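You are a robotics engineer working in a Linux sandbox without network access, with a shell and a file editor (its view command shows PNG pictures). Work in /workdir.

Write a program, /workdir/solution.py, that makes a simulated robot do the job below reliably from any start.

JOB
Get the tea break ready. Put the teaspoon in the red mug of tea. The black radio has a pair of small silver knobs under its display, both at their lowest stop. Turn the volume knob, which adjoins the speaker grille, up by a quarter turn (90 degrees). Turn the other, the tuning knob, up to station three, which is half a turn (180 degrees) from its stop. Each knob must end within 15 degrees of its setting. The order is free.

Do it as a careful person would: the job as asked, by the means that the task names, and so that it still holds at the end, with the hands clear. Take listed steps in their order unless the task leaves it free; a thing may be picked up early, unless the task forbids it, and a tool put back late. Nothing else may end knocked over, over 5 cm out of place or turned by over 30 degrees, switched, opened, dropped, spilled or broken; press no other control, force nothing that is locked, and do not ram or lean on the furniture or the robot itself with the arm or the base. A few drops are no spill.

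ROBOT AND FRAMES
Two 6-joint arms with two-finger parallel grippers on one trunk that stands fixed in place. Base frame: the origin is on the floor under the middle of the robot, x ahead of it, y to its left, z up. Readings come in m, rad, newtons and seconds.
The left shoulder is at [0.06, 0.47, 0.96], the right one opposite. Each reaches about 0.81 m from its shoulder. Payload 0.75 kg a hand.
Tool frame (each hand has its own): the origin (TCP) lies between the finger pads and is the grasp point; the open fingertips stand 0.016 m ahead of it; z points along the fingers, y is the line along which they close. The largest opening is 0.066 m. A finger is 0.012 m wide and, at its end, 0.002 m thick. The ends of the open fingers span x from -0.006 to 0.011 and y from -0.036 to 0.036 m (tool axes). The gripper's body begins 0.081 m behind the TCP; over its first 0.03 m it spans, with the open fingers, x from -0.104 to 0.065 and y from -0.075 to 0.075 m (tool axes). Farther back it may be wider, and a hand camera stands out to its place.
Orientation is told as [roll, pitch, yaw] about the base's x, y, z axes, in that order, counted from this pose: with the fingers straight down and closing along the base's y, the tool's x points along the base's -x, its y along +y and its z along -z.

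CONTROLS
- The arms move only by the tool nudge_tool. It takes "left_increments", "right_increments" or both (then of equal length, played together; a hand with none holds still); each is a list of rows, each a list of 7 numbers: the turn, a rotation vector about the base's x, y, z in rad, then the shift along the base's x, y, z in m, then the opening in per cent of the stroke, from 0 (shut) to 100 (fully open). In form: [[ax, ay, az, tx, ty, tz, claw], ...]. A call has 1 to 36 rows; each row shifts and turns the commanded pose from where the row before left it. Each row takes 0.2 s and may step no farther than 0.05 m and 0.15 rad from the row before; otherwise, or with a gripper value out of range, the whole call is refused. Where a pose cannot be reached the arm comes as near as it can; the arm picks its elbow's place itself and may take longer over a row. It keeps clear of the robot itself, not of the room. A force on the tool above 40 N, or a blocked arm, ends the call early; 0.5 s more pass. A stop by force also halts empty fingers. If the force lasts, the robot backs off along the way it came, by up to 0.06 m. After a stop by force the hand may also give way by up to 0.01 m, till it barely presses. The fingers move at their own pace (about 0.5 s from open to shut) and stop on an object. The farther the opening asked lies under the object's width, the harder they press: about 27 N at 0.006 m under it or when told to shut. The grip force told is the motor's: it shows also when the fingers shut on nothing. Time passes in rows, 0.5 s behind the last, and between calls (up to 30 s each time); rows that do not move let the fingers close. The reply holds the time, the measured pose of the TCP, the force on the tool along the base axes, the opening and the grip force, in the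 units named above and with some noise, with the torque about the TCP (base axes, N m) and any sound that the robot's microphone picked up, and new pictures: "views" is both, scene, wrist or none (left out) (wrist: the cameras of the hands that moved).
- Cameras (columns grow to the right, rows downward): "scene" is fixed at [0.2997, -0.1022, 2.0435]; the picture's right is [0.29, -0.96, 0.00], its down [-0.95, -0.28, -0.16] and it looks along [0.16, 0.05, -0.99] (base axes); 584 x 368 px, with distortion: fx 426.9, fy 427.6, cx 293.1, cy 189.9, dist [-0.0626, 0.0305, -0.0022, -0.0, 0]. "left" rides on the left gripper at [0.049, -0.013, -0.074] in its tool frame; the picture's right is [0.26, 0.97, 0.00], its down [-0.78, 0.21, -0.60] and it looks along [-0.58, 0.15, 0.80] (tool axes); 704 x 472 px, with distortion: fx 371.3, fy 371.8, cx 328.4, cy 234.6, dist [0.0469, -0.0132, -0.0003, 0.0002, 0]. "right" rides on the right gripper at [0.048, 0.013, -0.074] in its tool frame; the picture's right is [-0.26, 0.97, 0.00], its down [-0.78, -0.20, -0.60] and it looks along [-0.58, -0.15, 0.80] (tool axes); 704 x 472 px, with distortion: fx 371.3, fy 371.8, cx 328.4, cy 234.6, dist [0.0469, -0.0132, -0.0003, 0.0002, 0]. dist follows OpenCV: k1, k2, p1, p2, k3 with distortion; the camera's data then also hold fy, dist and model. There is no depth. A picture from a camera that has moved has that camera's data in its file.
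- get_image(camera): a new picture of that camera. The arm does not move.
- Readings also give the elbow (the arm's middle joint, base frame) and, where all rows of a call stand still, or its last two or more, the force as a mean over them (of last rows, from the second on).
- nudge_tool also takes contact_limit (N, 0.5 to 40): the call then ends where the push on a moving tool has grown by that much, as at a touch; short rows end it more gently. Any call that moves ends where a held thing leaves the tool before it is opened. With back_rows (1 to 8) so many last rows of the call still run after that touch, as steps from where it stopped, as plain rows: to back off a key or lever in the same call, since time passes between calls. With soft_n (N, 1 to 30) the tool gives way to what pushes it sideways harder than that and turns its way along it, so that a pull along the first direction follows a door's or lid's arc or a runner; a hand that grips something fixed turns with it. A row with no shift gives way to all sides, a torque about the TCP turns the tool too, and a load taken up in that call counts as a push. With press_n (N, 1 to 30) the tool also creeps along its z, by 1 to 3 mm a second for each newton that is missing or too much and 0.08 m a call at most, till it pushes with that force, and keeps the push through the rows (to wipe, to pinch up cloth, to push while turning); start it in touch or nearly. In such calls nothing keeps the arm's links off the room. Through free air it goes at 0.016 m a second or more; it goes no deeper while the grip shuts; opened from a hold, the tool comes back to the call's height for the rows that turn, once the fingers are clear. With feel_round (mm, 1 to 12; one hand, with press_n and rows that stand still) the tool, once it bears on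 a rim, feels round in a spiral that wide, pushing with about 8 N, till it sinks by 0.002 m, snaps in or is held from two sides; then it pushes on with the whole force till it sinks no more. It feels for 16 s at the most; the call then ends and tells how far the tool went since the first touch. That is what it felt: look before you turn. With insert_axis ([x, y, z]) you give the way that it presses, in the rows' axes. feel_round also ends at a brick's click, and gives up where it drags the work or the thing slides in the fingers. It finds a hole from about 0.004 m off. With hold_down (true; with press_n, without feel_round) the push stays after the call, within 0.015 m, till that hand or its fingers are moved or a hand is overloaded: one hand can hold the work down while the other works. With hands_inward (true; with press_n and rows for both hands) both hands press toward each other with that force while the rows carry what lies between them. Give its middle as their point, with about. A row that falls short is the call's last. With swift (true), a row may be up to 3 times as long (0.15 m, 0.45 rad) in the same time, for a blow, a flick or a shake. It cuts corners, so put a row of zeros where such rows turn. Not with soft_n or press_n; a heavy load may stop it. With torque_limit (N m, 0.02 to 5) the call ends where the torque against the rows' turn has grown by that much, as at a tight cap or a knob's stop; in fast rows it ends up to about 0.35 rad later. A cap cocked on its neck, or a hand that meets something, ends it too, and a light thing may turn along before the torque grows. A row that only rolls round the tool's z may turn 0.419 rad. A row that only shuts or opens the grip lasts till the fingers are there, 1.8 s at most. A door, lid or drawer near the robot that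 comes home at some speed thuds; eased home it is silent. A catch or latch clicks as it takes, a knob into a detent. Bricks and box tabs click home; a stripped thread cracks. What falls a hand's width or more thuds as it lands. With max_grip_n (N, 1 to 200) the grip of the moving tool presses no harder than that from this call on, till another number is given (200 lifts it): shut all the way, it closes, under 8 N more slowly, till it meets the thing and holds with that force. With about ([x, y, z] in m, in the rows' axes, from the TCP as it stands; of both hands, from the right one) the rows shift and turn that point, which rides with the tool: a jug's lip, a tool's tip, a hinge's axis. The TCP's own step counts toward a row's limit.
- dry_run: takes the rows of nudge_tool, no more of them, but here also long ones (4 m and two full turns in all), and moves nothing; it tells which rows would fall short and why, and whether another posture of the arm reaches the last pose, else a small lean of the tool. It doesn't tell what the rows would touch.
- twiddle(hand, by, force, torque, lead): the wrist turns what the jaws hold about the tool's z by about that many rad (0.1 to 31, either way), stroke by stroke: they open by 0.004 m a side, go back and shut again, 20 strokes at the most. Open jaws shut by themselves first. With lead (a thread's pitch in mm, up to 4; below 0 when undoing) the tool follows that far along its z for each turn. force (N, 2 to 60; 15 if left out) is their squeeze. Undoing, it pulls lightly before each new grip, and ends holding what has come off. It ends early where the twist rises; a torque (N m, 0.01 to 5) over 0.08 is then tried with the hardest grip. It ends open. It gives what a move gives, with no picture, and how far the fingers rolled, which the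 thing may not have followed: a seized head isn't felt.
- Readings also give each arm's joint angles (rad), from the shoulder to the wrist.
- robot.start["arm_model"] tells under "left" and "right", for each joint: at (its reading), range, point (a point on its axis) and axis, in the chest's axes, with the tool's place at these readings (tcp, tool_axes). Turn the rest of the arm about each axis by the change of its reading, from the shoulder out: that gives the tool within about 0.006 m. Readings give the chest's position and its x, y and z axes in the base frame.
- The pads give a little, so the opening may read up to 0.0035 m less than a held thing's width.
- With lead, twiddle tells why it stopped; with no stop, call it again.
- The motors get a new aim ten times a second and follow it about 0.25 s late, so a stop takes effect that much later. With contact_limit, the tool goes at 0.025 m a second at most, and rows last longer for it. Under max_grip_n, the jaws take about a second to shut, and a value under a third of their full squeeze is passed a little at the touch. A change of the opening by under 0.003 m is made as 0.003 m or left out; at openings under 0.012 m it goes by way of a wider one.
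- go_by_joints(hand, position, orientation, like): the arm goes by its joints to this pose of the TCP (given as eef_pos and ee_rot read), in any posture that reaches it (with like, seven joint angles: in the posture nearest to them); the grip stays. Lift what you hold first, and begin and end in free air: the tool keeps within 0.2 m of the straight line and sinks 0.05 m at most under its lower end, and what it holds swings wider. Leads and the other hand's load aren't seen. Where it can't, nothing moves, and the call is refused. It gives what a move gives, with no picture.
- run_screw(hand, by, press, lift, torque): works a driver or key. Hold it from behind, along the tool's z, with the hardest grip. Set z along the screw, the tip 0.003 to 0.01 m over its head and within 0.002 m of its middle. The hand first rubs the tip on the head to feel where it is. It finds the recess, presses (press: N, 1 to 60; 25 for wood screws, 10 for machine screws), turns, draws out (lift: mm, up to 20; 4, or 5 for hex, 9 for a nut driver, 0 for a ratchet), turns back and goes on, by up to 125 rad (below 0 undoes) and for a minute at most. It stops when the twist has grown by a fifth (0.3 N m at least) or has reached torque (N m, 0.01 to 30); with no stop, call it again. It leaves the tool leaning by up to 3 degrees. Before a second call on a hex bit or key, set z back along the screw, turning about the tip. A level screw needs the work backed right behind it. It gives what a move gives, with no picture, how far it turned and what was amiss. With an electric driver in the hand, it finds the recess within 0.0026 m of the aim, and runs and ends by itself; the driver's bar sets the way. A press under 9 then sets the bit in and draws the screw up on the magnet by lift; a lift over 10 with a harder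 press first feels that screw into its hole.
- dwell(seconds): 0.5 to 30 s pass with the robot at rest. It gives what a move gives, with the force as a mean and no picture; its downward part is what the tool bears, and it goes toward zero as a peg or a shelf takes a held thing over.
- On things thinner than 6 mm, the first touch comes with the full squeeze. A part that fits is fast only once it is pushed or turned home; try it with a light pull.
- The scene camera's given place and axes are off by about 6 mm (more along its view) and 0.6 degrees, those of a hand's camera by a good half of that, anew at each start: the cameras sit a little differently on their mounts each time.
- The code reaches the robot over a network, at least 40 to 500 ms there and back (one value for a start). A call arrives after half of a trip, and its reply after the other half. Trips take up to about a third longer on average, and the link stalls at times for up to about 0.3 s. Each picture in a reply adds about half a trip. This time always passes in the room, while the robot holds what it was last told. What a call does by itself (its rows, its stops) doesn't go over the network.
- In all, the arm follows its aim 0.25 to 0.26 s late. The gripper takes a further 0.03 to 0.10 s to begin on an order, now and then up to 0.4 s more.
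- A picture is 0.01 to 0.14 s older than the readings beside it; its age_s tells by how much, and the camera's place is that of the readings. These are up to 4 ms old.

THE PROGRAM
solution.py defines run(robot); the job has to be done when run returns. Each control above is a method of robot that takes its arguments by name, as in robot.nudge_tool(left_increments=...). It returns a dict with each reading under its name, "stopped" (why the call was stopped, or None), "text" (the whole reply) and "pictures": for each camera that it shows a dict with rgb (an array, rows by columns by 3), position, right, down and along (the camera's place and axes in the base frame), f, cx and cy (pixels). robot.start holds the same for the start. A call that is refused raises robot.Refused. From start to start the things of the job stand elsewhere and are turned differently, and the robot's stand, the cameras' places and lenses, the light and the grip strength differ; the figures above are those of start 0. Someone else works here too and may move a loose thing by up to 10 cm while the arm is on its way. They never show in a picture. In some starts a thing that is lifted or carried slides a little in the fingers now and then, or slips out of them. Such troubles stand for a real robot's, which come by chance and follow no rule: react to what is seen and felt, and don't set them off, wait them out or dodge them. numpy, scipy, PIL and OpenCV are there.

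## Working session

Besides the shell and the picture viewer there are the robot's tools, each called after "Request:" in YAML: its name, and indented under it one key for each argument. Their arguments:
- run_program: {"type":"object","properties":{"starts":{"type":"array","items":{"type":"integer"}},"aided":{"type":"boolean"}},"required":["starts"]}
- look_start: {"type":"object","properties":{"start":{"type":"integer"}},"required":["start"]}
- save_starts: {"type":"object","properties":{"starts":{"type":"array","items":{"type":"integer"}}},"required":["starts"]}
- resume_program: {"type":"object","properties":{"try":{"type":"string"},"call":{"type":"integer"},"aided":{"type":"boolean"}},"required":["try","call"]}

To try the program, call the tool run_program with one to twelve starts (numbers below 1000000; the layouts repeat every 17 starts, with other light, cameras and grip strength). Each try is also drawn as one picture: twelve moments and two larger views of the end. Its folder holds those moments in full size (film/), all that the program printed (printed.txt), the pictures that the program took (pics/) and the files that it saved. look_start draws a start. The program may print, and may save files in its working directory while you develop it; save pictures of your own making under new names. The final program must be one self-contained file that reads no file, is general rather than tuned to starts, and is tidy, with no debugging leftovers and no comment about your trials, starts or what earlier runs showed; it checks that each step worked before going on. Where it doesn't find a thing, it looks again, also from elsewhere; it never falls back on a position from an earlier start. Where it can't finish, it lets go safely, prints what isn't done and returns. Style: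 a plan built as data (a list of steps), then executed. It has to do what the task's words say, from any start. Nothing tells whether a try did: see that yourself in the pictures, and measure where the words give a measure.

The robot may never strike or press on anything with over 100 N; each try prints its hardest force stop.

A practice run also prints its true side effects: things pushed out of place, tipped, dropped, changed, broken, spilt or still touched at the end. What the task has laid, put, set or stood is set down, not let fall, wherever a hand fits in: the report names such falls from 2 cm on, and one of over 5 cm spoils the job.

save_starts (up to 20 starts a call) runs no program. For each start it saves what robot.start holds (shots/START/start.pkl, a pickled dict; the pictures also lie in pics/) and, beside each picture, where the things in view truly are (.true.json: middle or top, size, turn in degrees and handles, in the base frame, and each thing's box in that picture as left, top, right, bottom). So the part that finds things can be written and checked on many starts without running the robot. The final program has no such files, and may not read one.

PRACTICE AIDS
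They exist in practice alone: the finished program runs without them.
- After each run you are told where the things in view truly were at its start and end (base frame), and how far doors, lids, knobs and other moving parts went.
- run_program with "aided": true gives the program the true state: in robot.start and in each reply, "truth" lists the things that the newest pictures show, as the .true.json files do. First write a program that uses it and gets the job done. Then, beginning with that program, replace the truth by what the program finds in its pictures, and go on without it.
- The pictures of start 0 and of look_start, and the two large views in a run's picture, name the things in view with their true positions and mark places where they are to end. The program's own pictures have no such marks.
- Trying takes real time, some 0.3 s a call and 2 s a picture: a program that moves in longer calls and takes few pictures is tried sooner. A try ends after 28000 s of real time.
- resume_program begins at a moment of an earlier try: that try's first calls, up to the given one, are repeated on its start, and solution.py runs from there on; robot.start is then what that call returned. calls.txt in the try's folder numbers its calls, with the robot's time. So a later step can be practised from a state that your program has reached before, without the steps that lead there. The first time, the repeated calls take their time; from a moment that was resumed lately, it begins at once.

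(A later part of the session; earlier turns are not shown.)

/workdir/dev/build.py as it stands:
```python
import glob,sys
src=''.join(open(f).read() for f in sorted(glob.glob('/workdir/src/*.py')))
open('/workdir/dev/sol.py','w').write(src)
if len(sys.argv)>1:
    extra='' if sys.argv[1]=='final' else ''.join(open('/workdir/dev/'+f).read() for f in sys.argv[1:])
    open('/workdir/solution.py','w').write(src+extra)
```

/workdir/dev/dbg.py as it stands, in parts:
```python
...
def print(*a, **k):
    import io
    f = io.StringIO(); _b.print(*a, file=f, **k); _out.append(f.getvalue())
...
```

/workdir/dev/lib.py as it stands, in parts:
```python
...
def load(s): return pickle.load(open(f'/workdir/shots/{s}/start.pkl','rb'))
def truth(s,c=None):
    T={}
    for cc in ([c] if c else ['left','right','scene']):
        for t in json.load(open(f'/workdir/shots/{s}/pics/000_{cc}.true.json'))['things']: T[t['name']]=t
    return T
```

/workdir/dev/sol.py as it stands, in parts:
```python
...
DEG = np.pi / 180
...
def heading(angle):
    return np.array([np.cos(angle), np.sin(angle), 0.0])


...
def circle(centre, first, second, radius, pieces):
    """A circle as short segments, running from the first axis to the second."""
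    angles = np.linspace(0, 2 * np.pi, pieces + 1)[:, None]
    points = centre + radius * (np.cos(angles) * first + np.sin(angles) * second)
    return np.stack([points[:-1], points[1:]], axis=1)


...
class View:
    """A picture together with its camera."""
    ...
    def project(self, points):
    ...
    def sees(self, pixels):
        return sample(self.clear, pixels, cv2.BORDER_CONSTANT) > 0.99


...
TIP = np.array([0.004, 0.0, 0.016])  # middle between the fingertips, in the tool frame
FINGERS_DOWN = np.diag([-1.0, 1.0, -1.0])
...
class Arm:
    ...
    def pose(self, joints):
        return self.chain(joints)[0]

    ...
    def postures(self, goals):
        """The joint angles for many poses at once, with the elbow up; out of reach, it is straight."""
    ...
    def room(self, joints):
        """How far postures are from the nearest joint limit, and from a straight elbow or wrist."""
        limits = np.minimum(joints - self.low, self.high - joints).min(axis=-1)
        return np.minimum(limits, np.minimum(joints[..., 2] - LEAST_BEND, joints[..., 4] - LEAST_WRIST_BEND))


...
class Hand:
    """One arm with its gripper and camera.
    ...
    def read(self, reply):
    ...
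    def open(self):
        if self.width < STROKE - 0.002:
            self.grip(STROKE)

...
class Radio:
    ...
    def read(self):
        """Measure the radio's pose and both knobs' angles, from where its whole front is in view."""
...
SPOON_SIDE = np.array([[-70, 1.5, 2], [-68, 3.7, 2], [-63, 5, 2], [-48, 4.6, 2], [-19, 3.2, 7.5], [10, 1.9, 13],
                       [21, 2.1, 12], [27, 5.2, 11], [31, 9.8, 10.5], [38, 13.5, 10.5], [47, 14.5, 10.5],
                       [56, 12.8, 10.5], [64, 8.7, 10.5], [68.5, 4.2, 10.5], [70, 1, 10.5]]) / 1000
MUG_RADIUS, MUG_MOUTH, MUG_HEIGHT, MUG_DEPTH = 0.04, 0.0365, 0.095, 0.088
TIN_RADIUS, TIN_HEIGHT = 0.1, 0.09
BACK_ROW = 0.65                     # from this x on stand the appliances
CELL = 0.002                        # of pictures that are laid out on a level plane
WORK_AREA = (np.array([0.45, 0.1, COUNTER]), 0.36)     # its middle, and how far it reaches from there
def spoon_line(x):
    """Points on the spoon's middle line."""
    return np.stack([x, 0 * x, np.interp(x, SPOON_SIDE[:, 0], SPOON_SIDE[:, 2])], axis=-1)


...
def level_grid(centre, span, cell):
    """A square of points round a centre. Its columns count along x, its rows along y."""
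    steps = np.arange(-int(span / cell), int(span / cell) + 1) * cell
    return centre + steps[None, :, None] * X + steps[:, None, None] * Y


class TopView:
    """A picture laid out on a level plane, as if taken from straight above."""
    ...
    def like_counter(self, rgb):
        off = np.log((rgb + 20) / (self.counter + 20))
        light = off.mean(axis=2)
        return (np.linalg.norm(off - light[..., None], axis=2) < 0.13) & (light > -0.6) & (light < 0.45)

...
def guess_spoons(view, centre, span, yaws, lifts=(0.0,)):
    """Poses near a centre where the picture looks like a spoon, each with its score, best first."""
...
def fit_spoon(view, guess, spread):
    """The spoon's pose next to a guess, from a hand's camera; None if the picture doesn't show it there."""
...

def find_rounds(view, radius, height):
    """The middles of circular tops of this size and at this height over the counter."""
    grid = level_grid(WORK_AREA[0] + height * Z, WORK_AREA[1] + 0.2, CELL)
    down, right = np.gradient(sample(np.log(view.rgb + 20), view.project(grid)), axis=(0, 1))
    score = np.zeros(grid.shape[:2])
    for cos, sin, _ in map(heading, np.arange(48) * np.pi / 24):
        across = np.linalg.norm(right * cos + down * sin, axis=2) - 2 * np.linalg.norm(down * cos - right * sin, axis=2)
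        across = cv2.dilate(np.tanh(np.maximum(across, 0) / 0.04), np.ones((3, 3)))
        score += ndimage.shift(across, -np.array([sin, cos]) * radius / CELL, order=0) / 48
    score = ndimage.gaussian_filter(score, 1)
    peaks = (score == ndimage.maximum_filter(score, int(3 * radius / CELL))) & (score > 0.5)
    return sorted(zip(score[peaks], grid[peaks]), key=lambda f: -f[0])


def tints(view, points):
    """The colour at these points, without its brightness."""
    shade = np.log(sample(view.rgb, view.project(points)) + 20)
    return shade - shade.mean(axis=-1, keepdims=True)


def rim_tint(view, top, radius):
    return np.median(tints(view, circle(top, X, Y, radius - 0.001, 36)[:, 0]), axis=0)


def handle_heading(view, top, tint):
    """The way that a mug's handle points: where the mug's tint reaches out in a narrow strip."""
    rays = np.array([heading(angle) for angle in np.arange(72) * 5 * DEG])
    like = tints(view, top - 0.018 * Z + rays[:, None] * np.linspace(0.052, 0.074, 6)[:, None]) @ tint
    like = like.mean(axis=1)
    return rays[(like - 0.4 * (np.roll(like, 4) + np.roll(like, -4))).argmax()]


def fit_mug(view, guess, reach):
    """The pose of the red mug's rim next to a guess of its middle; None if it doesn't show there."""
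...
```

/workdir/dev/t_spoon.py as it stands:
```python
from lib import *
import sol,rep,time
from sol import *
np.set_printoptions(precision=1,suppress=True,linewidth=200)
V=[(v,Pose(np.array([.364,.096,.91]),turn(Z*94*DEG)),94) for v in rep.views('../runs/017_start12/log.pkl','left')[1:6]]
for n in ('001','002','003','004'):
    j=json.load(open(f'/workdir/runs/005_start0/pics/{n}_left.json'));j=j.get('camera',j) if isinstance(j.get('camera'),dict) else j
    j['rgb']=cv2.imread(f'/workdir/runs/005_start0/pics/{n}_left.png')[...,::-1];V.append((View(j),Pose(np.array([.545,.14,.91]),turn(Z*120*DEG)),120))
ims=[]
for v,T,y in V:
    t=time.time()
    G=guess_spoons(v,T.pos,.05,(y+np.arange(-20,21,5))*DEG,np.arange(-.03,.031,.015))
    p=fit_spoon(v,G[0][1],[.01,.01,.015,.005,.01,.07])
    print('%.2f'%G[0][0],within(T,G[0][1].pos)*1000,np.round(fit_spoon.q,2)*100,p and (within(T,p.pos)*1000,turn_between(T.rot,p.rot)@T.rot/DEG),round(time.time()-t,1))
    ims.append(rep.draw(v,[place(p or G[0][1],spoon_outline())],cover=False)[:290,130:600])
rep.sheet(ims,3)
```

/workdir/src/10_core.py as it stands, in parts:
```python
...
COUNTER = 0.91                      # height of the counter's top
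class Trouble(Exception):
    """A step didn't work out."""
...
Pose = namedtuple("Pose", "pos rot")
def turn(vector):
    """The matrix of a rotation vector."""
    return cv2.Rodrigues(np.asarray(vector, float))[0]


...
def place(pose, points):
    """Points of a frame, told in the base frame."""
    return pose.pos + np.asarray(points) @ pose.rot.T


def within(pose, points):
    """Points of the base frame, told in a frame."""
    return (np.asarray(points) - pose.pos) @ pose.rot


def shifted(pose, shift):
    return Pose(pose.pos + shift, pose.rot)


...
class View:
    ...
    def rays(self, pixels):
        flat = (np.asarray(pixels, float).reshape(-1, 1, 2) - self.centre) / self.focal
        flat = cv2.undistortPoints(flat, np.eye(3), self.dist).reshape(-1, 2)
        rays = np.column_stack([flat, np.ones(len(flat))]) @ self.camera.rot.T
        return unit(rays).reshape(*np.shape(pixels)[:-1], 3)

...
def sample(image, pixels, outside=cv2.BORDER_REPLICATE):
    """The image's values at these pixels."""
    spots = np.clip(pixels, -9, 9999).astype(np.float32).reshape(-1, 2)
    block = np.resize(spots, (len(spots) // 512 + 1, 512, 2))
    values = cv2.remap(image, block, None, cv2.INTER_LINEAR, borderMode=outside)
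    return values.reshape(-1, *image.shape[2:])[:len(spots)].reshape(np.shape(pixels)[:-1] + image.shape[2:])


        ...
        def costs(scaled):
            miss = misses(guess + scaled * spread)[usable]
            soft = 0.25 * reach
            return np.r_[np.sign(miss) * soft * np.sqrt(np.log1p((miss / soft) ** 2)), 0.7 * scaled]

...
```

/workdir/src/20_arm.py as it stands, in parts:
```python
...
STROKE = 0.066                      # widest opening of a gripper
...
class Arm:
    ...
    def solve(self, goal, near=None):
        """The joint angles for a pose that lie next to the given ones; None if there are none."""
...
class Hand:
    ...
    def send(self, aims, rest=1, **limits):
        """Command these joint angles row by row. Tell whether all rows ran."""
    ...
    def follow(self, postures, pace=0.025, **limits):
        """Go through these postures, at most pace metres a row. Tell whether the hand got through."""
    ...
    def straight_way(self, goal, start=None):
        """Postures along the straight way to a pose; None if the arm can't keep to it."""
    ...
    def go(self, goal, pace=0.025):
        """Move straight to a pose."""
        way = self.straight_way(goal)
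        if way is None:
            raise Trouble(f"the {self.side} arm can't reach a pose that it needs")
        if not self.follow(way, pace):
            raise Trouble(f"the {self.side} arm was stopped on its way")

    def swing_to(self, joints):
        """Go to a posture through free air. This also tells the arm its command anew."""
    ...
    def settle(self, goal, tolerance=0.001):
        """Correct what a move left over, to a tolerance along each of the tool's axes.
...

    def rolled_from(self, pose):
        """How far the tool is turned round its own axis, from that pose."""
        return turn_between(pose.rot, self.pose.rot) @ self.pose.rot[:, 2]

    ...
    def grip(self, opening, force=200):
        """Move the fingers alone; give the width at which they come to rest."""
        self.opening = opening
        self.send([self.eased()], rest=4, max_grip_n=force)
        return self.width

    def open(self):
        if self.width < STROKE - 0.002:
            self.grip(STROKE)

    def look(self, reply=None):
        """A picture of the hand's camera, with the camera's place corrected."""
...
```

View /workdir/v/a.png

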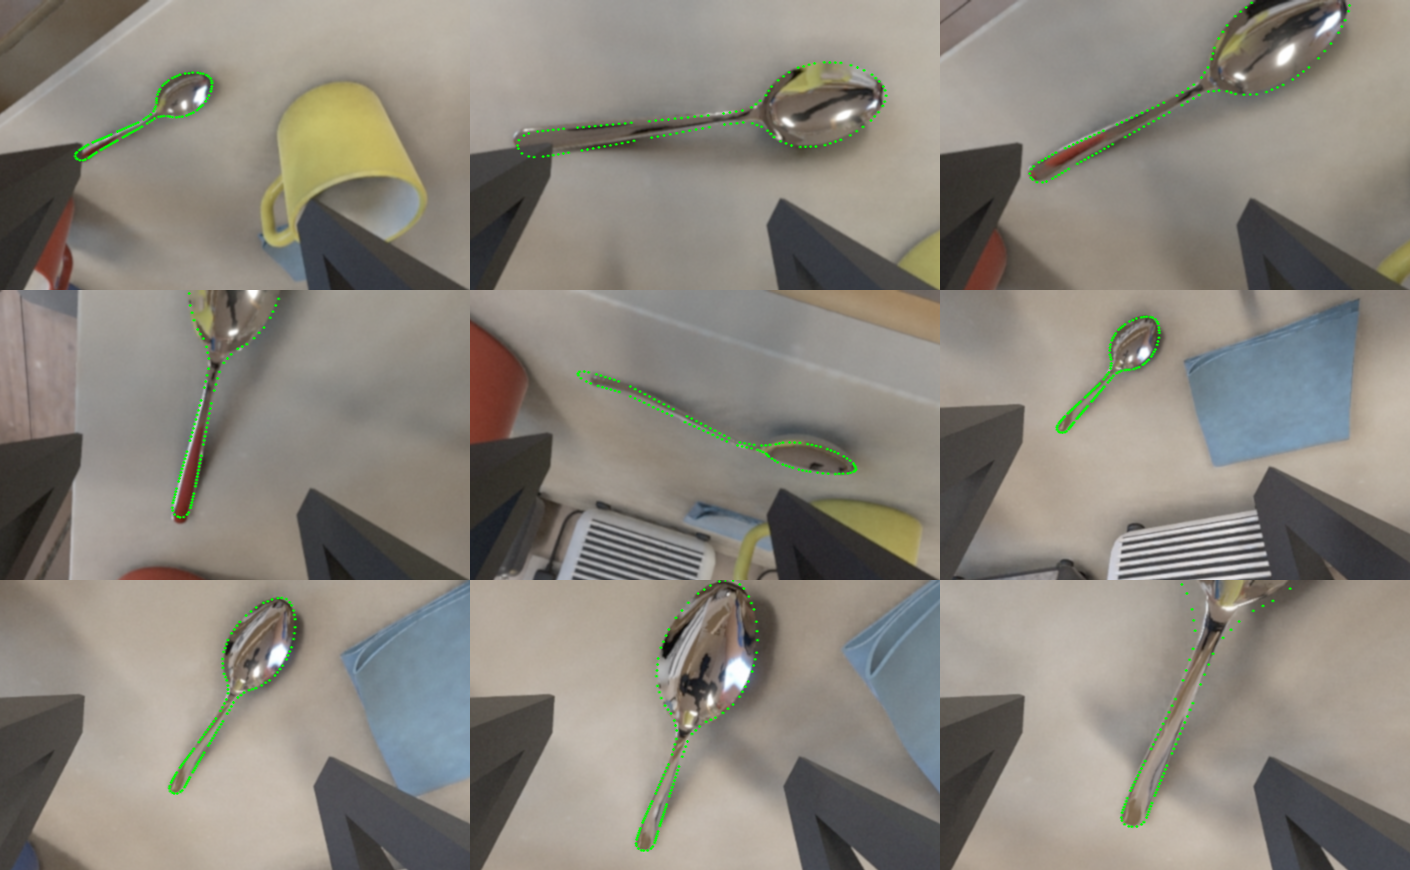

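```bash
cd /workdir/dev
python3 - <<'E'
from lib import *
from sol import *
out=[]
for s in range(57):
    v=View(load(s)['pictures']['scene']);T={}
    for k in range(s%17,57,17):T.update(truth(k))
    f=[]
    for n in ('yellow mug','red mug'):
        t=T[n];c=np.array(t['centre'])-.0195*heading(t['yaw']*DEG);c[2]=1.005
        f.append(v.sees(v.project(circle(c,X,Y,.04,36)[:,0])).mean())
    t=T['teaspoon'];sp=np.array(t['centre'])
    g=sp+level_grid(np.zeros(3),.3,.01).reshape(-1,3)+.09*Z;un=g[~v.sees(v.project(g))&(g[:,0]>.25)]
    d=np.hypot(*(un-sp)[:,:2].T).min() if len(un) else 1
    if min(f)<1 or d<.2:out.append((s,round(f[0],2),round(f[1],2),round(d,2)))
print([tuple(map(float,o)) for o in out])
E
```

```text
[(3.0, 0.44, 1.0, 0.13), (7.0, 1.0, 1.0, 0.19), (17.0, 0.61, 1.0, 0.22), (19.0, 0.39, 1.0, 0.21), (21.0, 1.0, 1.0, 0.2), (43.0, 1.0, 1.0, 0.16), (53.0, 1.0, 1.0, 0.17)]
```

```bash
cd /workdir; python3 - <<'E'
p='src/60_table_eye.py';s=open(p).read()
a=s.index('def find_rounds(');b=s.index('def tints(')
s=s[:a]+'''def find_rounds(view, radius, height):
    """The middles of circular tops of this size and at this height over the counter, each with its score."""
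    grid = level_grid(WORK_AREA[0] + height * Z, WORK_AREA[1] + 0.2, CELL)
    pixels = view.project(grid)
    down, right = np.gradient(sample(np.log(view.rgb + 20), pixels), axis=(0, 1))
    seen, total = view.sees(pixels).astype(np.float32), 0
    for cos, sin, _ in map(heading, np.arange(48) * np.pi / 24):
        across = np.linalg.norm(right * cos + down * sin, axis=2) - 2 * np.linalg.norm(down * cos - right * sin, axis=2)
        across = cv2.dilate(np.tanh(np.maximum(across, 0) / 0.04), np.ones((3, 3)))
        total += ndimage.shift([across * seen, seen], -np.array([0, sin, cos]) * radius / CELL, order=0) / 48
    score = ndimage.gaussian_filter(total[0] / np.maximum(total[1] + 0.03, 0.45), 1)
    peaks = (score == ndimage.maximum_filter(score, int(3 * radius / CELL))) & (score > 0.6)
    return list(zip(score[peaks], grid[peaks]))


'''+s[b:]
a=s.index('def rim_tint(');b=s.index('def handle_heading(')
s=s[:a]+s[b:]
s+='''

class Table:
    """What a picture from above shows on the counter.

    Whatever stands in the way is kept as posts: rows of x, y, radius and the height of the top.
    """

    def __init__(self, view):
        self.view, self.mug = view, None        # the middle of the red mug's rim
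        top = TopView(view, WORK_AREA[0], WORK_AREA[1])
        self.corner = top.grid[0, 0]
        self.bare = top.like_counter(cv2.blur(top.rgb, (3, 3))) & top.seen & (top.grid[..., 0] > FRONT_ROW)
        plain = np.log(top.counter + 20) - np.log(top.counter + 20).mean()
        spots = top.grid[::20, ::20].reshape(-1, 3) + MUG_HEIGHT * Z
        posts = [[x, y, 0.02, z] for x, y, z in spots[~view.sees(view.project(spots))] if x > FRONT_ROW]
        posts += [[x, y, TIN_RADIUS + 0.003, z + 0.012]
                  for score, (x, y, z) in find_rounds(view, TIN_RADIUS, TIN_HEIGHT) if score > 0.72]
        reddest = 0.1
        for score, rim in find_rounds(view, MUG_RADIUS, MUG_HEIGHT):
            ring = circle(rim, X, Y, MUG_RADIUS - 0.001, 36)[:, 0]
            ring = ring[view.sees(view.project(ring))]
            tint = np.median(tints(view, ring), axis=0) - plain
            if score < 0.85 and np.linalg.norm(tint) < 0.1:
                continue
            handle = rim + handle_heading(view, rim, tint) * [[0.052], [0.068]]
            posts += [[*rim[:2], MUG_RADIUS, rim[2]]] + [[x, y, 0.012, z - 0.008] for x, y, z in handle]
            if score > 0.75 and tint[0] - tint[1] > reddest and rim[0] < BACK_ROW:
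                reddest, self.mug, self.mug_posts = tint[0] - tint[1], rim, slice(len(posts) - 3, len(posts))
        self.posts = np.array(posts).reshape(-1, 4)

    def is_bare(self, points):
        column, row, _ = np.moveaxis(np.rint((points - self.corner) / CELL).astype(int), -1, 0)
        return self.bare[np.clip(row, 0, len(self.bare) - 1), np.clip(column, 0, len(self.bare) - 1)]

    def clearance(self, points):
        """How far sets of points stay from the posts and the back row. The red mug is open at its top."""
        gap = (BACK_ROW + 0.02 - points[..., 0]).min(axis=-1)
        low, high = points.reshape(-1, 3).min(axis=0) - 0.06, points.reshape(-1, 3).max(axis=0) + 0.06
        for index, (x, y, radius, top) in enumerate(self.posts):
            if (np.array([x, y, top]) + [radius, radius, 0] < low).any() or (np.array([x, y]) - radius > high[:2]).any():
                continue
            aside, above = np.hypot(points[..., 0] - x, points[..., 1] - y) - radius, points[..., 2] - top
            if self.mug is not None and index == self.mug_posts.start:
                aside = np.maximum(aside, MUG_MOUTH - radius - aside)
            apart = np.hypot(np.maximum(aside, 0), np.maximum(above, 0)) + np.minimum(np.maximum(aside, above), 0)
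            gap = np.minimum(gap, apart.min(axis=-1))
        return gap
'''
s=s.replace("BACK_ROW = 0.65 ","FRONT_ROW = 0.32                    # from this x on there is surely counter\nBACK_ROW = 0.65 ")
open(p,'w').write(s)
p='src/10_core.py';s=open(p).read()
s=s.replace('''    """Points of a frame, told in the base frame."""
    return pose.pos + np.asarray(points) @ pose.rot.T
''','''    """Points of a frame, told in the base frame. The pose may be a stack of poses."""
    origin = pose.pos[:, None] if pose.pos.ndim > 1 else pose.pos
    return origin + np.asarray(points) @ np.swapaxes(pose.rot, -1, -2)
''')
s=s.replace('''    """Points of the base frame, told in a frame."""
    return (np.asarray(points) - pose.pos) @ pose.rot
''','''    """Points of the base frame, told in a frame. The pose may be a stack of poses."""
    origin = pose.pos[:, None] if pose.pos.ndim > 1 else pose.pos
    return (np.asarray(points) - origin) @ pose.rot
''')
open(p,'w').write(s)
E
cat > src/70_spoon_plan.py <<'E'


# ---------------------------------------------------------------- planning the spoon's way

LOOK_OPENING, PINCH_OPENING = 0.04, 0.022
HANDLE_GRIP, NECK_GRIP = -0.028, -0.008     # where the fingers take the spoon: for the mug, and to lay it anew
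APPROACH = 0.03                             # how high over the counter the fingers wait
SPOON_BODY = np.vstack([spoon_line(np.linspace(-0.07, 0.07, 11)), SPOON_SIDE[9:13], SPOON_SIDE[9:13] * [1, -1, 1],
                        [[0.047, 0.0, 0.0]]])
Grasp = namedtuple("Grasp", "station rot")  # along the spoon; the tool's orientation in the spoon's frame


def combinations(*values):
    return [column.ravel() for column in np.meshgrid(*values, indexing="ij")]


def turns(axes, *angles):
    """A stack of orientations: turns about these axes, each about the axis as the ones before left it."""
    return Rotation.from_euler(axes, np.column_stack(angles)).as_matrix()


def hand_hull(opening):
    """Points on the outside of a hand, in the tool frame."""
    sections = ((0.016, -0.001, 0.009, 0.002), (0.0, -0.007, 0.012, 0.01), (-0.015, -0.013, 0.015, 0.018),
                (-0.03, -0.02, 0.019, 0.026), (-0.045, -0.027, 0.027, 0.04), (-0.06, -0.033, 0.029, 0.045))
    fingers = [[x, side * (opening / 2 + y), z] for z, back, front, thick in sections for side in (1, -1)
               for x, y in ((back, 0), (front, 0), (front, thick / 2), (front, thick), ((back + front) / 2, thick / 2))]
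    rail = combinations([-0.03, 0, 0.03], np.linspace(-0.075, 0.075, 7), [-0.078, -0.11])
    camera = combinations([0.05, 0.075], [-0.035, 0, 0.035], [-0.064, -0.09, -0.11])
    bracket = combinations([-0.055, -0.08, -0.104], [-0.021, 0.021], [-0.081, -0.125])
    wrist = combinations([-0.04, 0.04], [-0.04, 0.04], [-0.15, -0.2])
    return np.vstack([fingers, *map(np.column_stack, (rail, camera, bracket, wrist))])


def worry(value, ample, least):
    """0 where a margin is ample, 1 where it is the least that will do, and endless below that."""
    return np.where(value < least, np.inf, (np.maximum(ample - value, 0) / (ample - least)) ** 2)


def grasp_pose(spoon, grasp, height=0.0):
    """The tool's pose with its fingertips on the counter beside the handle, or so high over that."""
    rot = spoon.rot @ grasp.rot
    corner = 0.005 * np.abs(rot[..., 2, 0]) + 0.006 * np.abs(rot[..., 2, 1])
    return Pose(spoon.pos + grasp.station * spoon.rot[..., 0] - rot @ TIP + (corner + height)[..., None] * Z, rot)


def in_hand(grasp):
    """The spoon's pose in the tool frame."""
    tool = grasp_pose(Pose(np.zeros(3), np.eye(3)), grasp)
    return Pose(-tool.pos @ tool.rot, tool.rot.T)


class Planner:
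    """Chooses poses and ways that an arm can reach and that keep clear of the things on the counter."""

    def __init__(self, hand, table):
        self.hand, self.arm, self.table = hand, hand.arm, table

    def strain(self, tools, hull, ample=0.03):
        """The cost of a stack of tool poses: from the arm's limits, the things near by and the counter."""
        cost = worry(self.arm.room(self.arm.postures(tools)), 0.2, 0.02)
        usable = np.isfinite(cost)
        if usable.any():
            points = place(Pose(tools.pos[usable], tools.rot[usable]), hull)
            cost[usable] += 1.5 * worry(self.table.clearance(points), ample, 0.3 * ample)
            cost[usable] += worry(points[:, hull[:, 2] < -0.05, 2].min(axis=1) - COUNTER, 0.03, 0.015)
        return cost

    def grasp_cost(self, spoon, grasp):
        hull = hand_hull(LOOK_OPENING)
        return sum(self.strain(grasp_pose(spoon, grasp, height), hull) for height in (0, APPROACH)) / 2

    def entries(self, held):
        """The cost, the pose over the mug and the pose in it, for the best way to stand a held spoon there."""
        azimuth, lean = combinations(np.arange(0, 360, 10) * DEG, np.arange(-10, 36, 5) * DEG)
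        rot = turns("ZY", azimuth, np.pi / 2 + lean) @ held.rot.T
        tip, slant = place(held, SPOON_SIDE[-1] * [1, 0, 1]), turns("Z", azimuth) @ X * np.tan(lean)[:, None]
        over = Pose(self.table.mug + 0.022 * Z + 0.005 * slant - rot @ tip, rot)
        inside = Pose(self.table.mug - (MUG_DEPTH - 0.003) * Z - 0.04 * slant - rot @ tip, rot)
        hull = hand_hull(0.018)
        cost = self.strain(over, hull) + self.strain(inside, hull, 0.025) + 0.3 * ((lean - 20 * DEG) / (25 * DEG)) ** 2
        best = cost.argmin()
        return cost[best], Pose(over.pos[best], rot[best]), Pose(inside.pos[best], rot[best])

    def options(self, spoon, station, tilts, rolls):
        """Grasps that tilt toward the bowl, roll to the side and have the camera either way, with their costs."""
        tilt, roll, spin = combinations(np.array(tilts) * DEG, np.array(rolls) * DEG, [0, np.pi])
        grasps = Grasp(station, turns("XYZ", roll, -tilt, spin) @ FINGERS_DOWN)
        cost = self.grasp_cost(spoon, grasps) + 0.4 * (roll / (20 * DEG)) ** 2 + 0.15 * (tilt / (30 * DEG)) ** 2
        return [(cost[i], Grasp(station, grasps.rot[i])) for i in cost.argsort() if np.isfinite(cost[i])]

    def straight_in(self, spoon):
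        """The cost and the grasp for the best way from where the spoon lies into the mug."""
        best = (np.inf, None)
        for cost, grasp in self.options(spoon, HANDLE_GRIP, range(-5, 36, 5), range(-20, 21, 5))[:40]:
            if cost < best[0]:
                best = min(best, (cost + self.entries(in_hand(grasp))[0], grasp), key=lambda option: option[0])
        return best

    def laid_anew(self, spoon):
        """The cost, the grasp and a new pose on the counter, for the best way to lay the spoon more handily."""
        x, y, yaw = combinations(np.arange(FRONT_ROW, BACK_ROW, 0.02), np.arange(-0.3, 0.4, 0.02),
                                 np.arange(0, 360, 15) * DEG)
        spots = Pose(np.column_stack([x, y, 0 * x + COUNTER]), turns("Z", yaw))
        patch = np.column_stack(combinations(np.linspace(-0.085, 0.085, 18), np.linspace(-0.028, 0.028, 7), [0.0]))
        points = place(spots, patch)
        vacated = (np.abs(within(spoon, points)[..., :2]) < [0.08, 0.025]).all(axis=-1)
        free = ((self.table.is_bare(points) | vacated) & (points[..., 0] > FRONT_ROW)).mean(axis=1) > 0.98
        spots = Pose(spots.pos[free], spots.rot[free])
        onward = np.full(free.sum(), np.inf)
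        for tilt, spin in zip(*combinations(np.array([15, 30]) * DEG, [0, np.pi])):
            grasp = Grasp(HANDLE_GRIP, turn(-Y * tilt) @ turn(Z * spin) @ FINGERS_DOWN)
            onward = np.minimum(onward, self.grasp_cost(spots, grasp) + self.entries(in_hand(grasp))[0])
        onward += worry(self.table.clearance(place(spots, SPOON_BODY)), 0.05, 0.02)
        onward += np.linalg.norm(spots.pos - spoon.pos, axis=1)
        handy = onward.argsort()[:400]
        spots, onward, best = Pose(spots.pos[handy], spots.rot[handy]), onward[handy], (np.inf, None, None)
        for cost, grasp in self.options(spoon, NECK_GRIP, range(-40, 41, 8), range(-24, 25, 8))[:25] if free.any() else []:
            total = cost + self.grasp_cost(spots, grasp) + onward
            if total.min() < best[0]:
                best = (total.min(), grasp, Pose(spots.pos[total.argmin()], spots.rot[total.argmin()]))
        return best
E
cd dev; python3 build.py; cat > t_plan.py <<'E'
from lib import *
import sol,rep,time,sys
from sol import *
np.set_printoptions(precision=2,suppress=True,linewidth=200)
def desc(g):
    if g is None: return '-'
    r,t,s=Rotation.from_matrix(g.rot@FINGERS_DOWN).as_euler('XYZ')/DEG
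    return 'a%d b%d %s'%(round(-t),round(r),'camBowl' if abs(s)>90 else 'camEnd')
def true_table(s):
    T={}
    for k in range(s%17,57,17):T.update(truth(k))
    tb=Table(View(load(s)['pictures']['scene']));posts=[]
    for n in ('yellow mug','blue mug','red mug'):
        t=T[n];h=heading(t['yaw']*DEG);c=np.array(t['centre'])-.0195*h
        posts+=[[*c[:2],.04,1.005]]+[[*(c+r*h)[:2],.012,.997] for r in (.052,.068)]
    tb.mug=np.array([*c[:2],1.005]);tb.mug_posts=slice(6,9);posts+=[[*T['biscuit tin']['centre'][:2],.103,1.012]];tb.posts=np.array(posts)
    t=T['teaspoon'];return tb,Pose(np.array([*t['centre'][:2],.91]),turn(Z*t['yaw']*DEG))
if __name__=='__main__':
  for s in map(int,sys.argv[1:]):
    class R:start=load(s)
    tb,sp=true_table(s)
    for side in ('left','right'):
        P=Planner(Hand(R,side),tb);t=time.time()
        c,g=P.straight_in(sp);t1=time.time()
        if side=='right' and not np.isfinite(c):continue
        msg=''
        if g is not None:
            e,o,i=P.entries(in_hand(g));msg='entry %.2f tilt %d lean %d'%(e,np.arccos(-i.rot[2,2])/DEG,np.arccos(-(i.rot@in_hand(g).rot)[2,0])/DEG)
            msg+=' gap %d %d'%(1000*tb.clearance(place(grasp_pose(sp,g),hand_hull(.04))),1000*tb.clearance(place(i,hand_hull(.018))))
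        print(s,side,'direct %.2f'%c,desc(g),msg,end=' | ')
        if c>.7:
            c,g,p=P.laid_anew(sp);print('relay %.2f'%c,desc(g),p and (p.pos[:2],round(np.arctan2(p.rot[1,0],p.rot[0,0])/DEG)),'%.1f %.1f'%(t1-t,time.time()-t1),end='')
        print()
E
python3 t_plan.py $(seq 0 16)
```

```text
0 left direct inf -  | relay 1.10 a-16 b0 camBowl (array([0.52, 0.16]), -120) 0.0 0.7
1 left direct 2.07 a10 b15 camBowl entry 1.62 tilt 75 lean 5 gap 19 8 | relay 1.31 a16 b16 camBowl (array([0.42, 0.22]), 0) 0.2 0.5
2 left direct 2.62 a15 b-5 camEnd entry 1.90 tilt 65 lean 9 gap 13 7 | relay 0.67 a16 b-8 camEnd (array([0.54, 0.1 ]), -45) 0.2 0.8
3 left direct 0.81 a35 b-10 camEnd entry 0.36 tilt 50 lean 5 gap 26 21 | relay 1.17 a32 b-8 camEnd (array([0.52, 0.14]), -90) 0.4 0.5
4 left direct inf -  | relay 0.55 a-16 b-8 camBowl (array([0.4, 0.1]), 60) 0.0 0.9
5 left direct inf -  | relay 0.50 a0 b0 camEnd (array([0.38, 0.16]), 60) 0.3 0.6/workdir/dev/t_plan.py:28: RuntimeWarning: invalid value encountered in arccos
  e,o,i=P.entries(in_hand(g));msg='entry %.2f tilt %d lean %d'%(e,np.arccos(-i.rot[2,2])/DEG,np.arccos(-(i.rot@in_hand(g).rot)[2,0])/DEG)
Traceback (most recent call last):
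  File "/workdir/dev/t_plan.py", line 28, in <module>
    e,o,i=P.entries(in_hand(g));msg='entry %.2f tilt %d lean %d'%(e,np.arccos(-i.rot[2,2])/DEG,np.arccos(-(i.rot@in_hand(g).rot)[2,0])/DEG)
                                    ~~~~~~~~~~~~~~~~~~~~~~~~~~~~^~~~~~~~~~~~~~~~~~~~~~~~~~~~~~~~~~~~~~~~~~~~~~~~~~~~~~~~~~~~~~~~~~~~~~~~~~~
ValueError: cannot convert float NaN to integer
```

```bash
cd /workdir; python3 - <<'E'
p='src/70_spoon_plan.py';s=open(p).read()
s=s.replace("np.pi / 2 + lean","np.pi / 2 - lean").replace("+ 0.005 * slant","- 0.005 * slant").replace("- 0.04 * slant","+ 0.04 * slant")
open(p,'w').write(s)
E
cd dev; python3 build.py; sed -i 's/np.arccos(-(i.rot@in_hand(g).rot)\[2,0\])/np.arccos(-.999999*(i.rot@in_hand(g).rot)[2,0])/' t_plan.py; python3 t_plan.py $(seq 0 16)
```

```text
0 left direct inf -  | relay 0.92 a-16 b0 camBowl (array([0.52, 0.16]), -120) 0.0 0.7
1 left direct 1.75 a10 b15 camBowl entry 1.29 tilt 70 lean 10 gap 19 9 | relay 1.07 a8 b16 camBowl (array([0.36, 0.12]), -90) 0.2 0.5
2 left direct 1.70 a15 b-5 camEnd entry 0.98 tilt 60 lean 15 gap 13 10 | relay 0.44 a16 b-8 camEnd (array([0.56, 0.1 ]), -30) 0.2 0.7
3 left direct 0.59 a30 b-10 camEnd entry 0.26 tilt 50 lean 10 gap 23 18 | 
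4 left direct inf -  | relay 0.55 a-16 b-8 camBowl (array([0.4, 0.1]), 60) 0.0 0.8
5 left direct 2.69 a10 b5 camEnd entry 1.50 tilt 65 lean 15 gap 11 7 | relay 0.31 a0 b0 camEnd (array([0.38, 0.16]), 60) 0.3 0.5
6 left direct 0.45 a35 b5 camEnd entry 0.15 tilt 50 lean 5 gap 26 22 | 
7 left direct 1.27 a25 b20 camBowl entry 0.39 tilt 55 lean 10 gap 15 16 | relay 0.49 a-8 b0 camEnd (array([0.52, 0.38]), -105) 0.4 0.8
8 left direct 1.26 a20 b20 camBowl entry 0.60 tilt 60 lean 10 gap 19 14 | relay 0.35 a8 b8 camEnd (array([0.48, 0.08]), -120) 0.4 0.8
9 left direct inf -  | relay 1.38 a0 b8 camEnd (array([0.4 , 0.22]), -30) 0.1 0.5
10 left direct 1.26 a20 b20 camEnd entry 0.79 tilt 56 lean 15 gap 47 12 | relay 0.41 a16 b8 camEnd (array([0.42, 0.18]), 0) 0.4 0.9
11 left direct 0.40 a30 b-5 camBowl entry 0.20 tilt 55 lean 5 gap 26 20 | 
11 right direct 0.40 a30 b-5 camBowl entry 0.20 tilt 55 lean 5 gap 26 20 | 
12 left direct inf -  | relay 0.49 a0 b0 camEnd (array([0.56, 0.32]), -90) 0.2 0.9
13 left direct 0.37 a30 b0 camBowl entry 0.19 tilt 55 lean 5 gap 25 21 | 
13 right direct 0.43 a35 b0 camEnd entry 0.13 tilt 50 lean 5 gap 25 22 | 
14 left direct inf -  | relay 0.83 a-16 b0 camBowl (array([0.46, 0.16]), -15) 0.1 0.7
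15 left direct 0.34 a30 b0 camBowl entry 0.19 tilt 55 lean 5 gap 52 21 | 
16 left direct 0.47 a25 b0 camEnd entry 0.37 tilt 55 lean 10 gap 47 16 | 
```

```bash
cd /workdir; python3 - <<'E'
p='src/70_spoon_plan.py';s=open(p).read()
s=s.replace('''        self.hand, self.arm, self.table = hand, hand.arm, table
''','''        self.hand, self.arm, self.table = hand, hand.arm, table
        self.offset = np.zeros(3)               # from where the table has a thing to where the hand finds it

    def clearance(self, points):
        return self.table.clearance(points - self.offset)
''')
s=s.replace("1.5 * worry(self.table.clearance(points), ample","1.5 * worry(self.clearance(points), ample")
s=s.replace("min(axis=1) - COUNTER, 0.03, 0.015)","min(axis=1) - COUNTER - self.offset[2], 0.03, 0.015)")
s=s.replace('''        over = Pose(self.table.mug + 0.022 * Z - 0.005 * slant - rot @ tip, rot)
        inside = Pose(self.table.mug - (MUG_DEPTH - 0.003) * Z + 0.04 * slant - rot @ tip, rot)
''','''        rim = self.table.mug + self.offset
        over = Pose(rim + 0.025 * Z - 0.005 * slant - rot @ tip, rot)
        inside = Pose(rim - (MUG_DEPTH - 0.004) * Z + 0.04 * slant - rot @ tip, rot)
''')
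s=s.replace("np.arange(-0.3, 0.4, 0.02)","np.arange(-0.26, 0.27, 0.02)")
s=s.replace('''        spots = Pose(np.column_stack([x, y, 0 * x + COUNTER]), turns("Z", yaw))''','''        spots = Pose(np.column_stack([x, y, 0 * x + COUNTER]) + self.offset, turns("Z", yaw))''')
s=s.replace('''        free = ((self.table.is_bare(points) | vacated) & (points[..., 0] > FRONT_ROW)).mean(axis=1) > 0.98
''','''        free = (self.table.is_bare(points - self.offset) | vacated & (points[..., 0] > FRONT_ROW)).mean(axis=1) > 0.98
        if not free.any():
            return np.inf, None, None
''').replace("[:25] if free.any() else []:","[:25]:").replace("worry(self.table.clearance(place(spots","worry(self.clearance(place(spots")
s+='''
    def viewpoint(self, view, points, near, distance, hull):
        """A pose, like the one that is near, from which the hand's camera sees these points.

        view is a picture taken at the hand's present pose: it tells what the fingers hide.
        """
        count, chance, tool = 3000, np.random.default_rng(0), self.hand.pose
        changes = chance.normal(size=(count, 3)) * chance.uniform(0, 0.4, (count, 1))
        ranges = chance.uniform(1, 1.5, (count, 1))
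        rot = Rotation.from_rotvec(changes).as_matrix() @ near.rot
        spots = within(tool, view.camera.pos + distance * ranges * view.rays(chance.uniform([180, 30], [500, 400], (count, 2))))
        tools = Pose(points.mean(axis=0) - np.einsum("nij,nj->ni", rot, spots), rot)
        hidden = 1 - view.sees(view.project(place(tool, within(tools, points).reshape(-1, 3)))).reshape(count, -1).mean(axis=1)
        cost = self.strain(tools, hull, 0.045) + worry(place(tools, hull)[..., 2].min(axis=1) - COUNTER, 0.055, 0.04)
        cost += 8 * hidden + 2 * (changes ** 2).sum(axis=1) + 3 * np.linalg.norm(tools.pos - near.pos, axis=1)
        if not np.isfinite(cost.min()):
            raise Trouble(f"the {self.hand.side} hand has no room to look")
        return Pose(tools.pos[cost.argmin()], rot[cost.argmin()])

    def route(self, goal, hull):
        """Postures that lead to a pose. Where the direct way is tight, the shoulder lifts the hand on the way."""
        start, end = self.hand.joints, self.arm.solve(goal)
        if end is None or self.arm.room(end) < -0.1:
            raise Trouble(f"the {self.hand.side} arm can't reach a pose that it needs")

        def shortfall(corners):
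            postures = np.vstack([np.linspace(a, b, int(np.abs(b - a).max() / 0.06) + 2) for a, b in zip(corners, corners[1:])])
            points = place(Pose(*map(np.array, zip(*map(self.arm.pose, postures)))), hull)
            gaps = np.minimum(self.clearance(points), points[..., 2].min(axis=1) - COUNTER - self.offset[2])
            due = [gaps[i] + 0.25 * np.linalg.norm(points - points[i], axis=2).max(axis=1) for i in (0, -1)]
            return np.maximum(np.minimum(np.minimum(*due), 0.04) - gaps, 0).max()

        lifts = sorted(zip(*combinations(*[[0, 0.08, 0.18, 0.3, 0.45]] * 2)), key=sum)
        shoulder, best = np.arange(6) == 1, (np.inf, None)
        for first, last in lifts:
            corners = [start, start - first * shoulder, end - last * shoulder, end]
            best = min(best, (shortfall(corners) + 0.005 * (first + last), corners), key=lambda option: option[0])
            if best[0] < 0.005 * (first + last) + 0.002:
                break
        self.q = best[0], (best[1][0] - best[1][1])[1], (best[1][3] - best[1][2])[1]
        return [b for a, b in zip(best[1], best[1][1:]) if np.any(a != b)]
'''
open(p,'w').write(s)

p='src/20_arm.py';s=open(p).read()
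s=s.replace('''    def rolled_from(self, pose):''','''    def touch_down(self, spot, depth):
        """Lower the hand step by step over a spot till it rests lightly on something; tell whether it does."""
        step, rot, heights, pushes = 0.003, self.pose.rot, [self.pose.pos[2]] * 3, [self.force[2]] * 2
        for count in range(1, int(depth / step) + 2):
            shift = 0.4 * (spot - self.pose.pos) * [1, 1, 0] - step * Z
            before, aim = self.aim, self.arm.solve(shifted(self.arm.pose(self.aim), shift), self.aim)
            if aim is None or not self.send([aim]):
                raise Trouble(f"the {self.side} arm was stopped on its way down")
            heights.append(self.pose.pos[2])
            pushes.append(self.force[2])
            print('      step %.1f' % (1000 * heights[-1]), self.force.round(1), ((self.pose.pos - spot) * 1000).round(1)[:2])
            pushed = pushes[-1] - pushes[-3] > 6 and heights[-2] - heights[-1] < step / 2
            if pushed or count > 2 and heights[-4] - heights[-1] < step / 2:
                self.aim_back(before)
                return True
        return False

    def aim_back(self, aim):
        self.send([aim])

    def withdraw(self):
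        """Back off from whatever the hand is at, rise, and go to rest beside the work."""
        if self.pose.pos[2] < COUNTER + 0.2:
            self.follow(self.straight_way(shifted(self.pose, -0.05 * self.pose.rot[:, 2])) or [])
            reach = np.linalg.norm((self.pose.pos - self.arm.upright[1][1])[:2])
            self.follow([self.joints - max(COUNTER + 0.25 - self.pose.pos[2], 0) / reach * (np.arange(6) == 1)], 0.04)
        rest = np.array([0.25, 0.53 if self.side == "left" else -0.53, COUNTER + 0.27])
        if np.linalg.norm(self.pose.pos - rest) > 0.03:
            self.swing_to(self.arm.solve(Pose(rest, turn(-Y * 10 * DEG) @ FINGERS_DOWN)))

    def rolled_from(self, pose):''')
s=s.replace('''                self.aim_back(before)
''','''                self.send([before])
''').replace('''    def aim_back(self, aim):
        self.send([aim])

''','').replace("step, rot, heights, pushes = 0.003, self.pose.rot,","step, heights, pushes = 0.003,")
open(p,'w').write(s)
E
cat > src/80_spoon.py <<'E'


# ---------------------------------------------------------------- handling the spoon

def yaw_of(pose):
    return np.arctan2(pose.rot[1, 0], pose.rot[0, 0])


class Teaspoon:
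    """Takes the teaspoon from the counter and stands it in the red mug."""

    def __init__(self, robot, hands):
        self.robot, self.hands = robot, hands
        self.table = self.planner = self.hand = None
        self.pose = None                        # on the counter
        self.held = None                        # its pose in the tool frame, while it is in the fingers
        self.mistaken = []                      # places that turned out not to be the spoon

    def survey(self):
        """With both hands out of the way, find the spoon, the mug and what stands near them."""
        for hand in self.hands:
            hand.withdraw()
        view = View(self.robot.get_image(camera="scene")["pictures"]["scene"])
        self.table = Table(view)
        guesses = [pose for score, pose in guess_spoons(view, *WORK_AREA, np.arange(0, 360, 6) * DEG)
                   if score > 0.4 and self.table.clearance(place(pose, SPOON_BODY)) > -0.005
                   and all(np.linalg.norm(pose.pos - spot) > 0.03 for spot in self.mistaken)]
        if self.table.mug is None or not guesses:
            raise Trouble("the spoon or the red mug wasn't found")
        self.pose = guesses[0]
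        print('survey', self.pose.pos, round(yaw_of(self.pose) / DEG), self.table.mug, len(self.table.posts))

    def plan(self):
        """The steps that take the spoon into the mug, or else to where it lies better for that."""
        options = []
        for hand in self.hands:
            planner = self.planner if hand is self.hand else Planner(hand, self.table)
            cost, grasp = planner.straight_in(self.pose)
            options.append((cost, planner, [(self.pick_up, grasp), (self.stand_in_mug,)]))
            if cost > 0.8:
                cost, grasp, spot = planner.laid_anew(self.pose)
                options.append((cost + 0.6 + self.relaid, planner, [(self.pick_up, grasp), (self.lay_down, grasp, spot)]))
        cost, self.planner, steps = min(options, key=lambda option: option[0])
        if not np.isfinite(cost):
            raise Trouble("no hand can get at the spoon")
        self.hand = self.planner.hand
        print('plan', self.hand.side, [round(o[0], 2) for o in options], steps[1][0].__name__,
              (Rotation.from_matrix(steps[0][1].rot @ FINGERS_DOWN).as_euler('XYZ') / DEG).round())
        return steps

    def hull(self):
        spoon = [] if self.held is None else [place(self.held, SPOON_BODY)]
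        return np.vstack([hand_hull(self.hand.width), *spoon])

    def travel(self, goal):
        if not self.hand.follow(self.planner.route(goal, self.hull())):
            raise Trouble(f"the {self.hand.side} arm was stopped on its way")
        print('   travel', np.round(self.planner.q, 3), 'off', ((self.hand.pose.pos - goal.pos) * 1000).round(), len(self.robot.log))

    def look_at(self, points, near, distance):
        self.travel(self.planner.viewpoint(self.hand.look(), points, near, distance, self.hull()))
        return self.hand.look()

    def make_out(self, grasp):
        """Measure the spoon's pose with the hand's camera."""
        self.hand.grip(LOOK_OPENING)
        frame = np.column_stack(combinations(np.linspace(-0.085, 0.085, 7), [-0.015, 0.015], [0.007]))
        for distance in (0.15, 0.2):
            view = self.look_at(place(self.pose, frame), grasp_pose(self.pose, grasp, 0.07), distance)
            yaws = yaw_of(self.pose) + np.arange(-20, 21, 5) * DEG
            _, guess = guess_spoons(view, self.pose.pos, 0.05, yaws, np.arange(-0.03, 0.031, 0.015))[0]
            seen = fit_spoon(view, guess, [0.01, 0.01, 0.015, 0.005, 0.005, 0.07])
            print('   seen', seen and (within(self.pose, seen.pos) * 1000).round(), np.round(fit_spoon.q, 2), len(self.robot.log))
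            if seen:
                self.planner.offset += seen.pos - self.pose.pos
                self.pose = Pose(seen.pos, turn(Z * yaw_of(seen)))
                return
        self.mistaken.append(self.pose.pos)
        raise Trouble("the spoon isn't where it seemed to be")

    def pick_up(self, grasp):
        """Steer the fingers down beside the handle, feel for the counter, and pinch."""
        hand = self.hand
        self.make_out(grasp)
        self.travel(grasp_pose(self.pose, grasp, APPROACH))
        for height in (0.02, 0.01):
            seen = fit_spoon(hand.look(), self.pose, [0.005, 0.005, 0.002, 0.002, 0.002, 0.03])
            print('   near', seen and (within(self.pose, seen.pos) * 1000).round(), np.round(fit_spoon.q, 2), len(self.robot.log))
            if seen is None and height == 0.02:
                raise Trouble("the spoon has gone from under the hand")
            self.pose = Pose(seen.pos, turn(Z * yaw_of(seen))) if seen else self.pose
            hand.opening = PINCH_OPENING if height == 0.01 else LOOK_OPENING
            hand.go(grasp_pose(self.pose, grasp, height), 0.008)
        spot = grasp_pose(self.pose, grasp).pos
        if not hand.touch_down(spot, 0.026):
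            raise Trouble("the fingers didn't find the counter")
        print('   touch', ((hand.pose.pos - spot) @ self.pose.rot * 1000).round(1))
        if abs(hand.pose.rot[2, 1]) > np.sin(8 * DEG):
            hand.squeeze(0.013)
            hand.touch_down(hand.pose.pos, 0.006)
        width = hand.squeeze(0)
        print('   width', width)
        if not 0.0015 < width < 0.013:
            raise Trouble("the fingers missed the spoon")
        self.held = in_hand(Grasp(within(self.pose, place(hand.pose, TIP))[0], grasp.rot))
        hand.go(grasp_pose(self.pose, grasp, APPROACH), 0.01)
        self.check_hold(width)

    def check_hold(self, width=0.0):
        print('   hold', self.hand.width, len(self.robot.log))
        if self.hand.width < 0.0015:
            raise Trouble("the spoon slipped out of the fingers")

    def lay_down(self, grasp, spot):
        """Lay the spoon on the counter at this pose."""
        hand = self.hand
        spot = shifted(spot, (self.pose.pos[2] - spot.pos[2]) * Z)
        self.travel(grasp_pose(spot, grasp, APPROACH))
        self.check_hold()
        hand.go(grasp_pose(spot, grasp, 0.015), 0.008)
        hand.touch_down(grasp_pose(spot, grasp).pos, 0.04)
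        hand.squeeze(PINCH_OPENING)
        self.pose = Pose(place(hand.pose, self.held.pos), spot.rot)
        self.held = None
        self.relaid += 1
        hand.go(grasp_pose(self.pose, grasp, APPROACH), 0.01)

    def stand_in_mug(self):
        """Lower the spoon bowl first to the bottom of the mug, and let it lean on the rim."""
        hand, planner = self.hand, self.planner
        rim = self.table.mug + planner.offset
        view = self.look_at(circle(rim, X, Y, 0.05, 16)[:, 0], planner.entries(self.held)[1], 0.16)
        seen = fit_mug(view, rim, 70)
        print('   mug', seen and ((seen.pos - rim) * 1000).round(), seen and (seen.rot[:, 2] / DEG).round(1)[:2], np.round(fit_mug.q, 2), len(self.robot.log))
        if seen is None:
            raise Trouble("the mug isn't where it was")
        planner.offset = seen.pos - self.table.mug
        cost, over, inside = planner.entries(self.held)
        if not np.isfinite(cost):
            raise Trouble("the hand has no room at the mug")
        self.travel(over)
        hand.settle(over, 0.004)
        self.check_hold()
        dbg_views(self)
        hand.go(inside, 0.01)
        print('   in', round(cost, 2), ((hand.pose.pos - inside.pos) * 1000).round(), hand.force)
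        dbg_views(self)
        hand.squeeze(0.018)
        self.held = None
        dbg_views(self)
        hand.go(shifted(inside, 0.02 * Z - 0.06 * inside.rot[:, 2]), 0.012)
        self.done = True

    def put_in_mug(self):
        self.done, self.relaid = False, 0
        self.survey()
        while not self.done:
            for action, *arguments in self.plan():
                action(*arguments)
E
python3 - <<'E'
p='/workdir/src/20_arm.py';s=open(p).read()
s=s.replace('''    def open(self):''','''    def squeeze(self, opening):
        """Move the fingers alone, and keep the arm's push."""
        self.opening = opening
        self.send([], rest=6)
        return self.width

    def open(self):''')
open(p,'w').write(s)
E
cat > dev/x10.py <<'E'
def dbg_views(S):
    S.hand.look();r=S.robot.get_image(camera='scene');T=S.robot.truth(S.robot.log[-2][2]);T.update(S.robot.truth(r))
    print('   truth',{k:T.get('teaspoon',{}).get(k) for k in ('centre','yaw','tilt','foot_top_z')},T.get('red mug',{}).get('centre'))
@logged
def run(robot):
    H=[Hand(robot,s) for s in ('left','right')]
    for h in H:h.look(robot.start)
    S=Teaspoon(robot,H);S.put_in_mug()
    rim=S.table.mug+S.planner.offset
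    S.hand.grip(STROKE);S.look_at(circle(rim,X,Y,.06,16)[:,0],S.hand.pose,.18)
    S.hand.withdraw();robot.get_image(camera='scene')
E
cd dev; python3 build.py dbg.py x10.py
```

```text
(no output)
```

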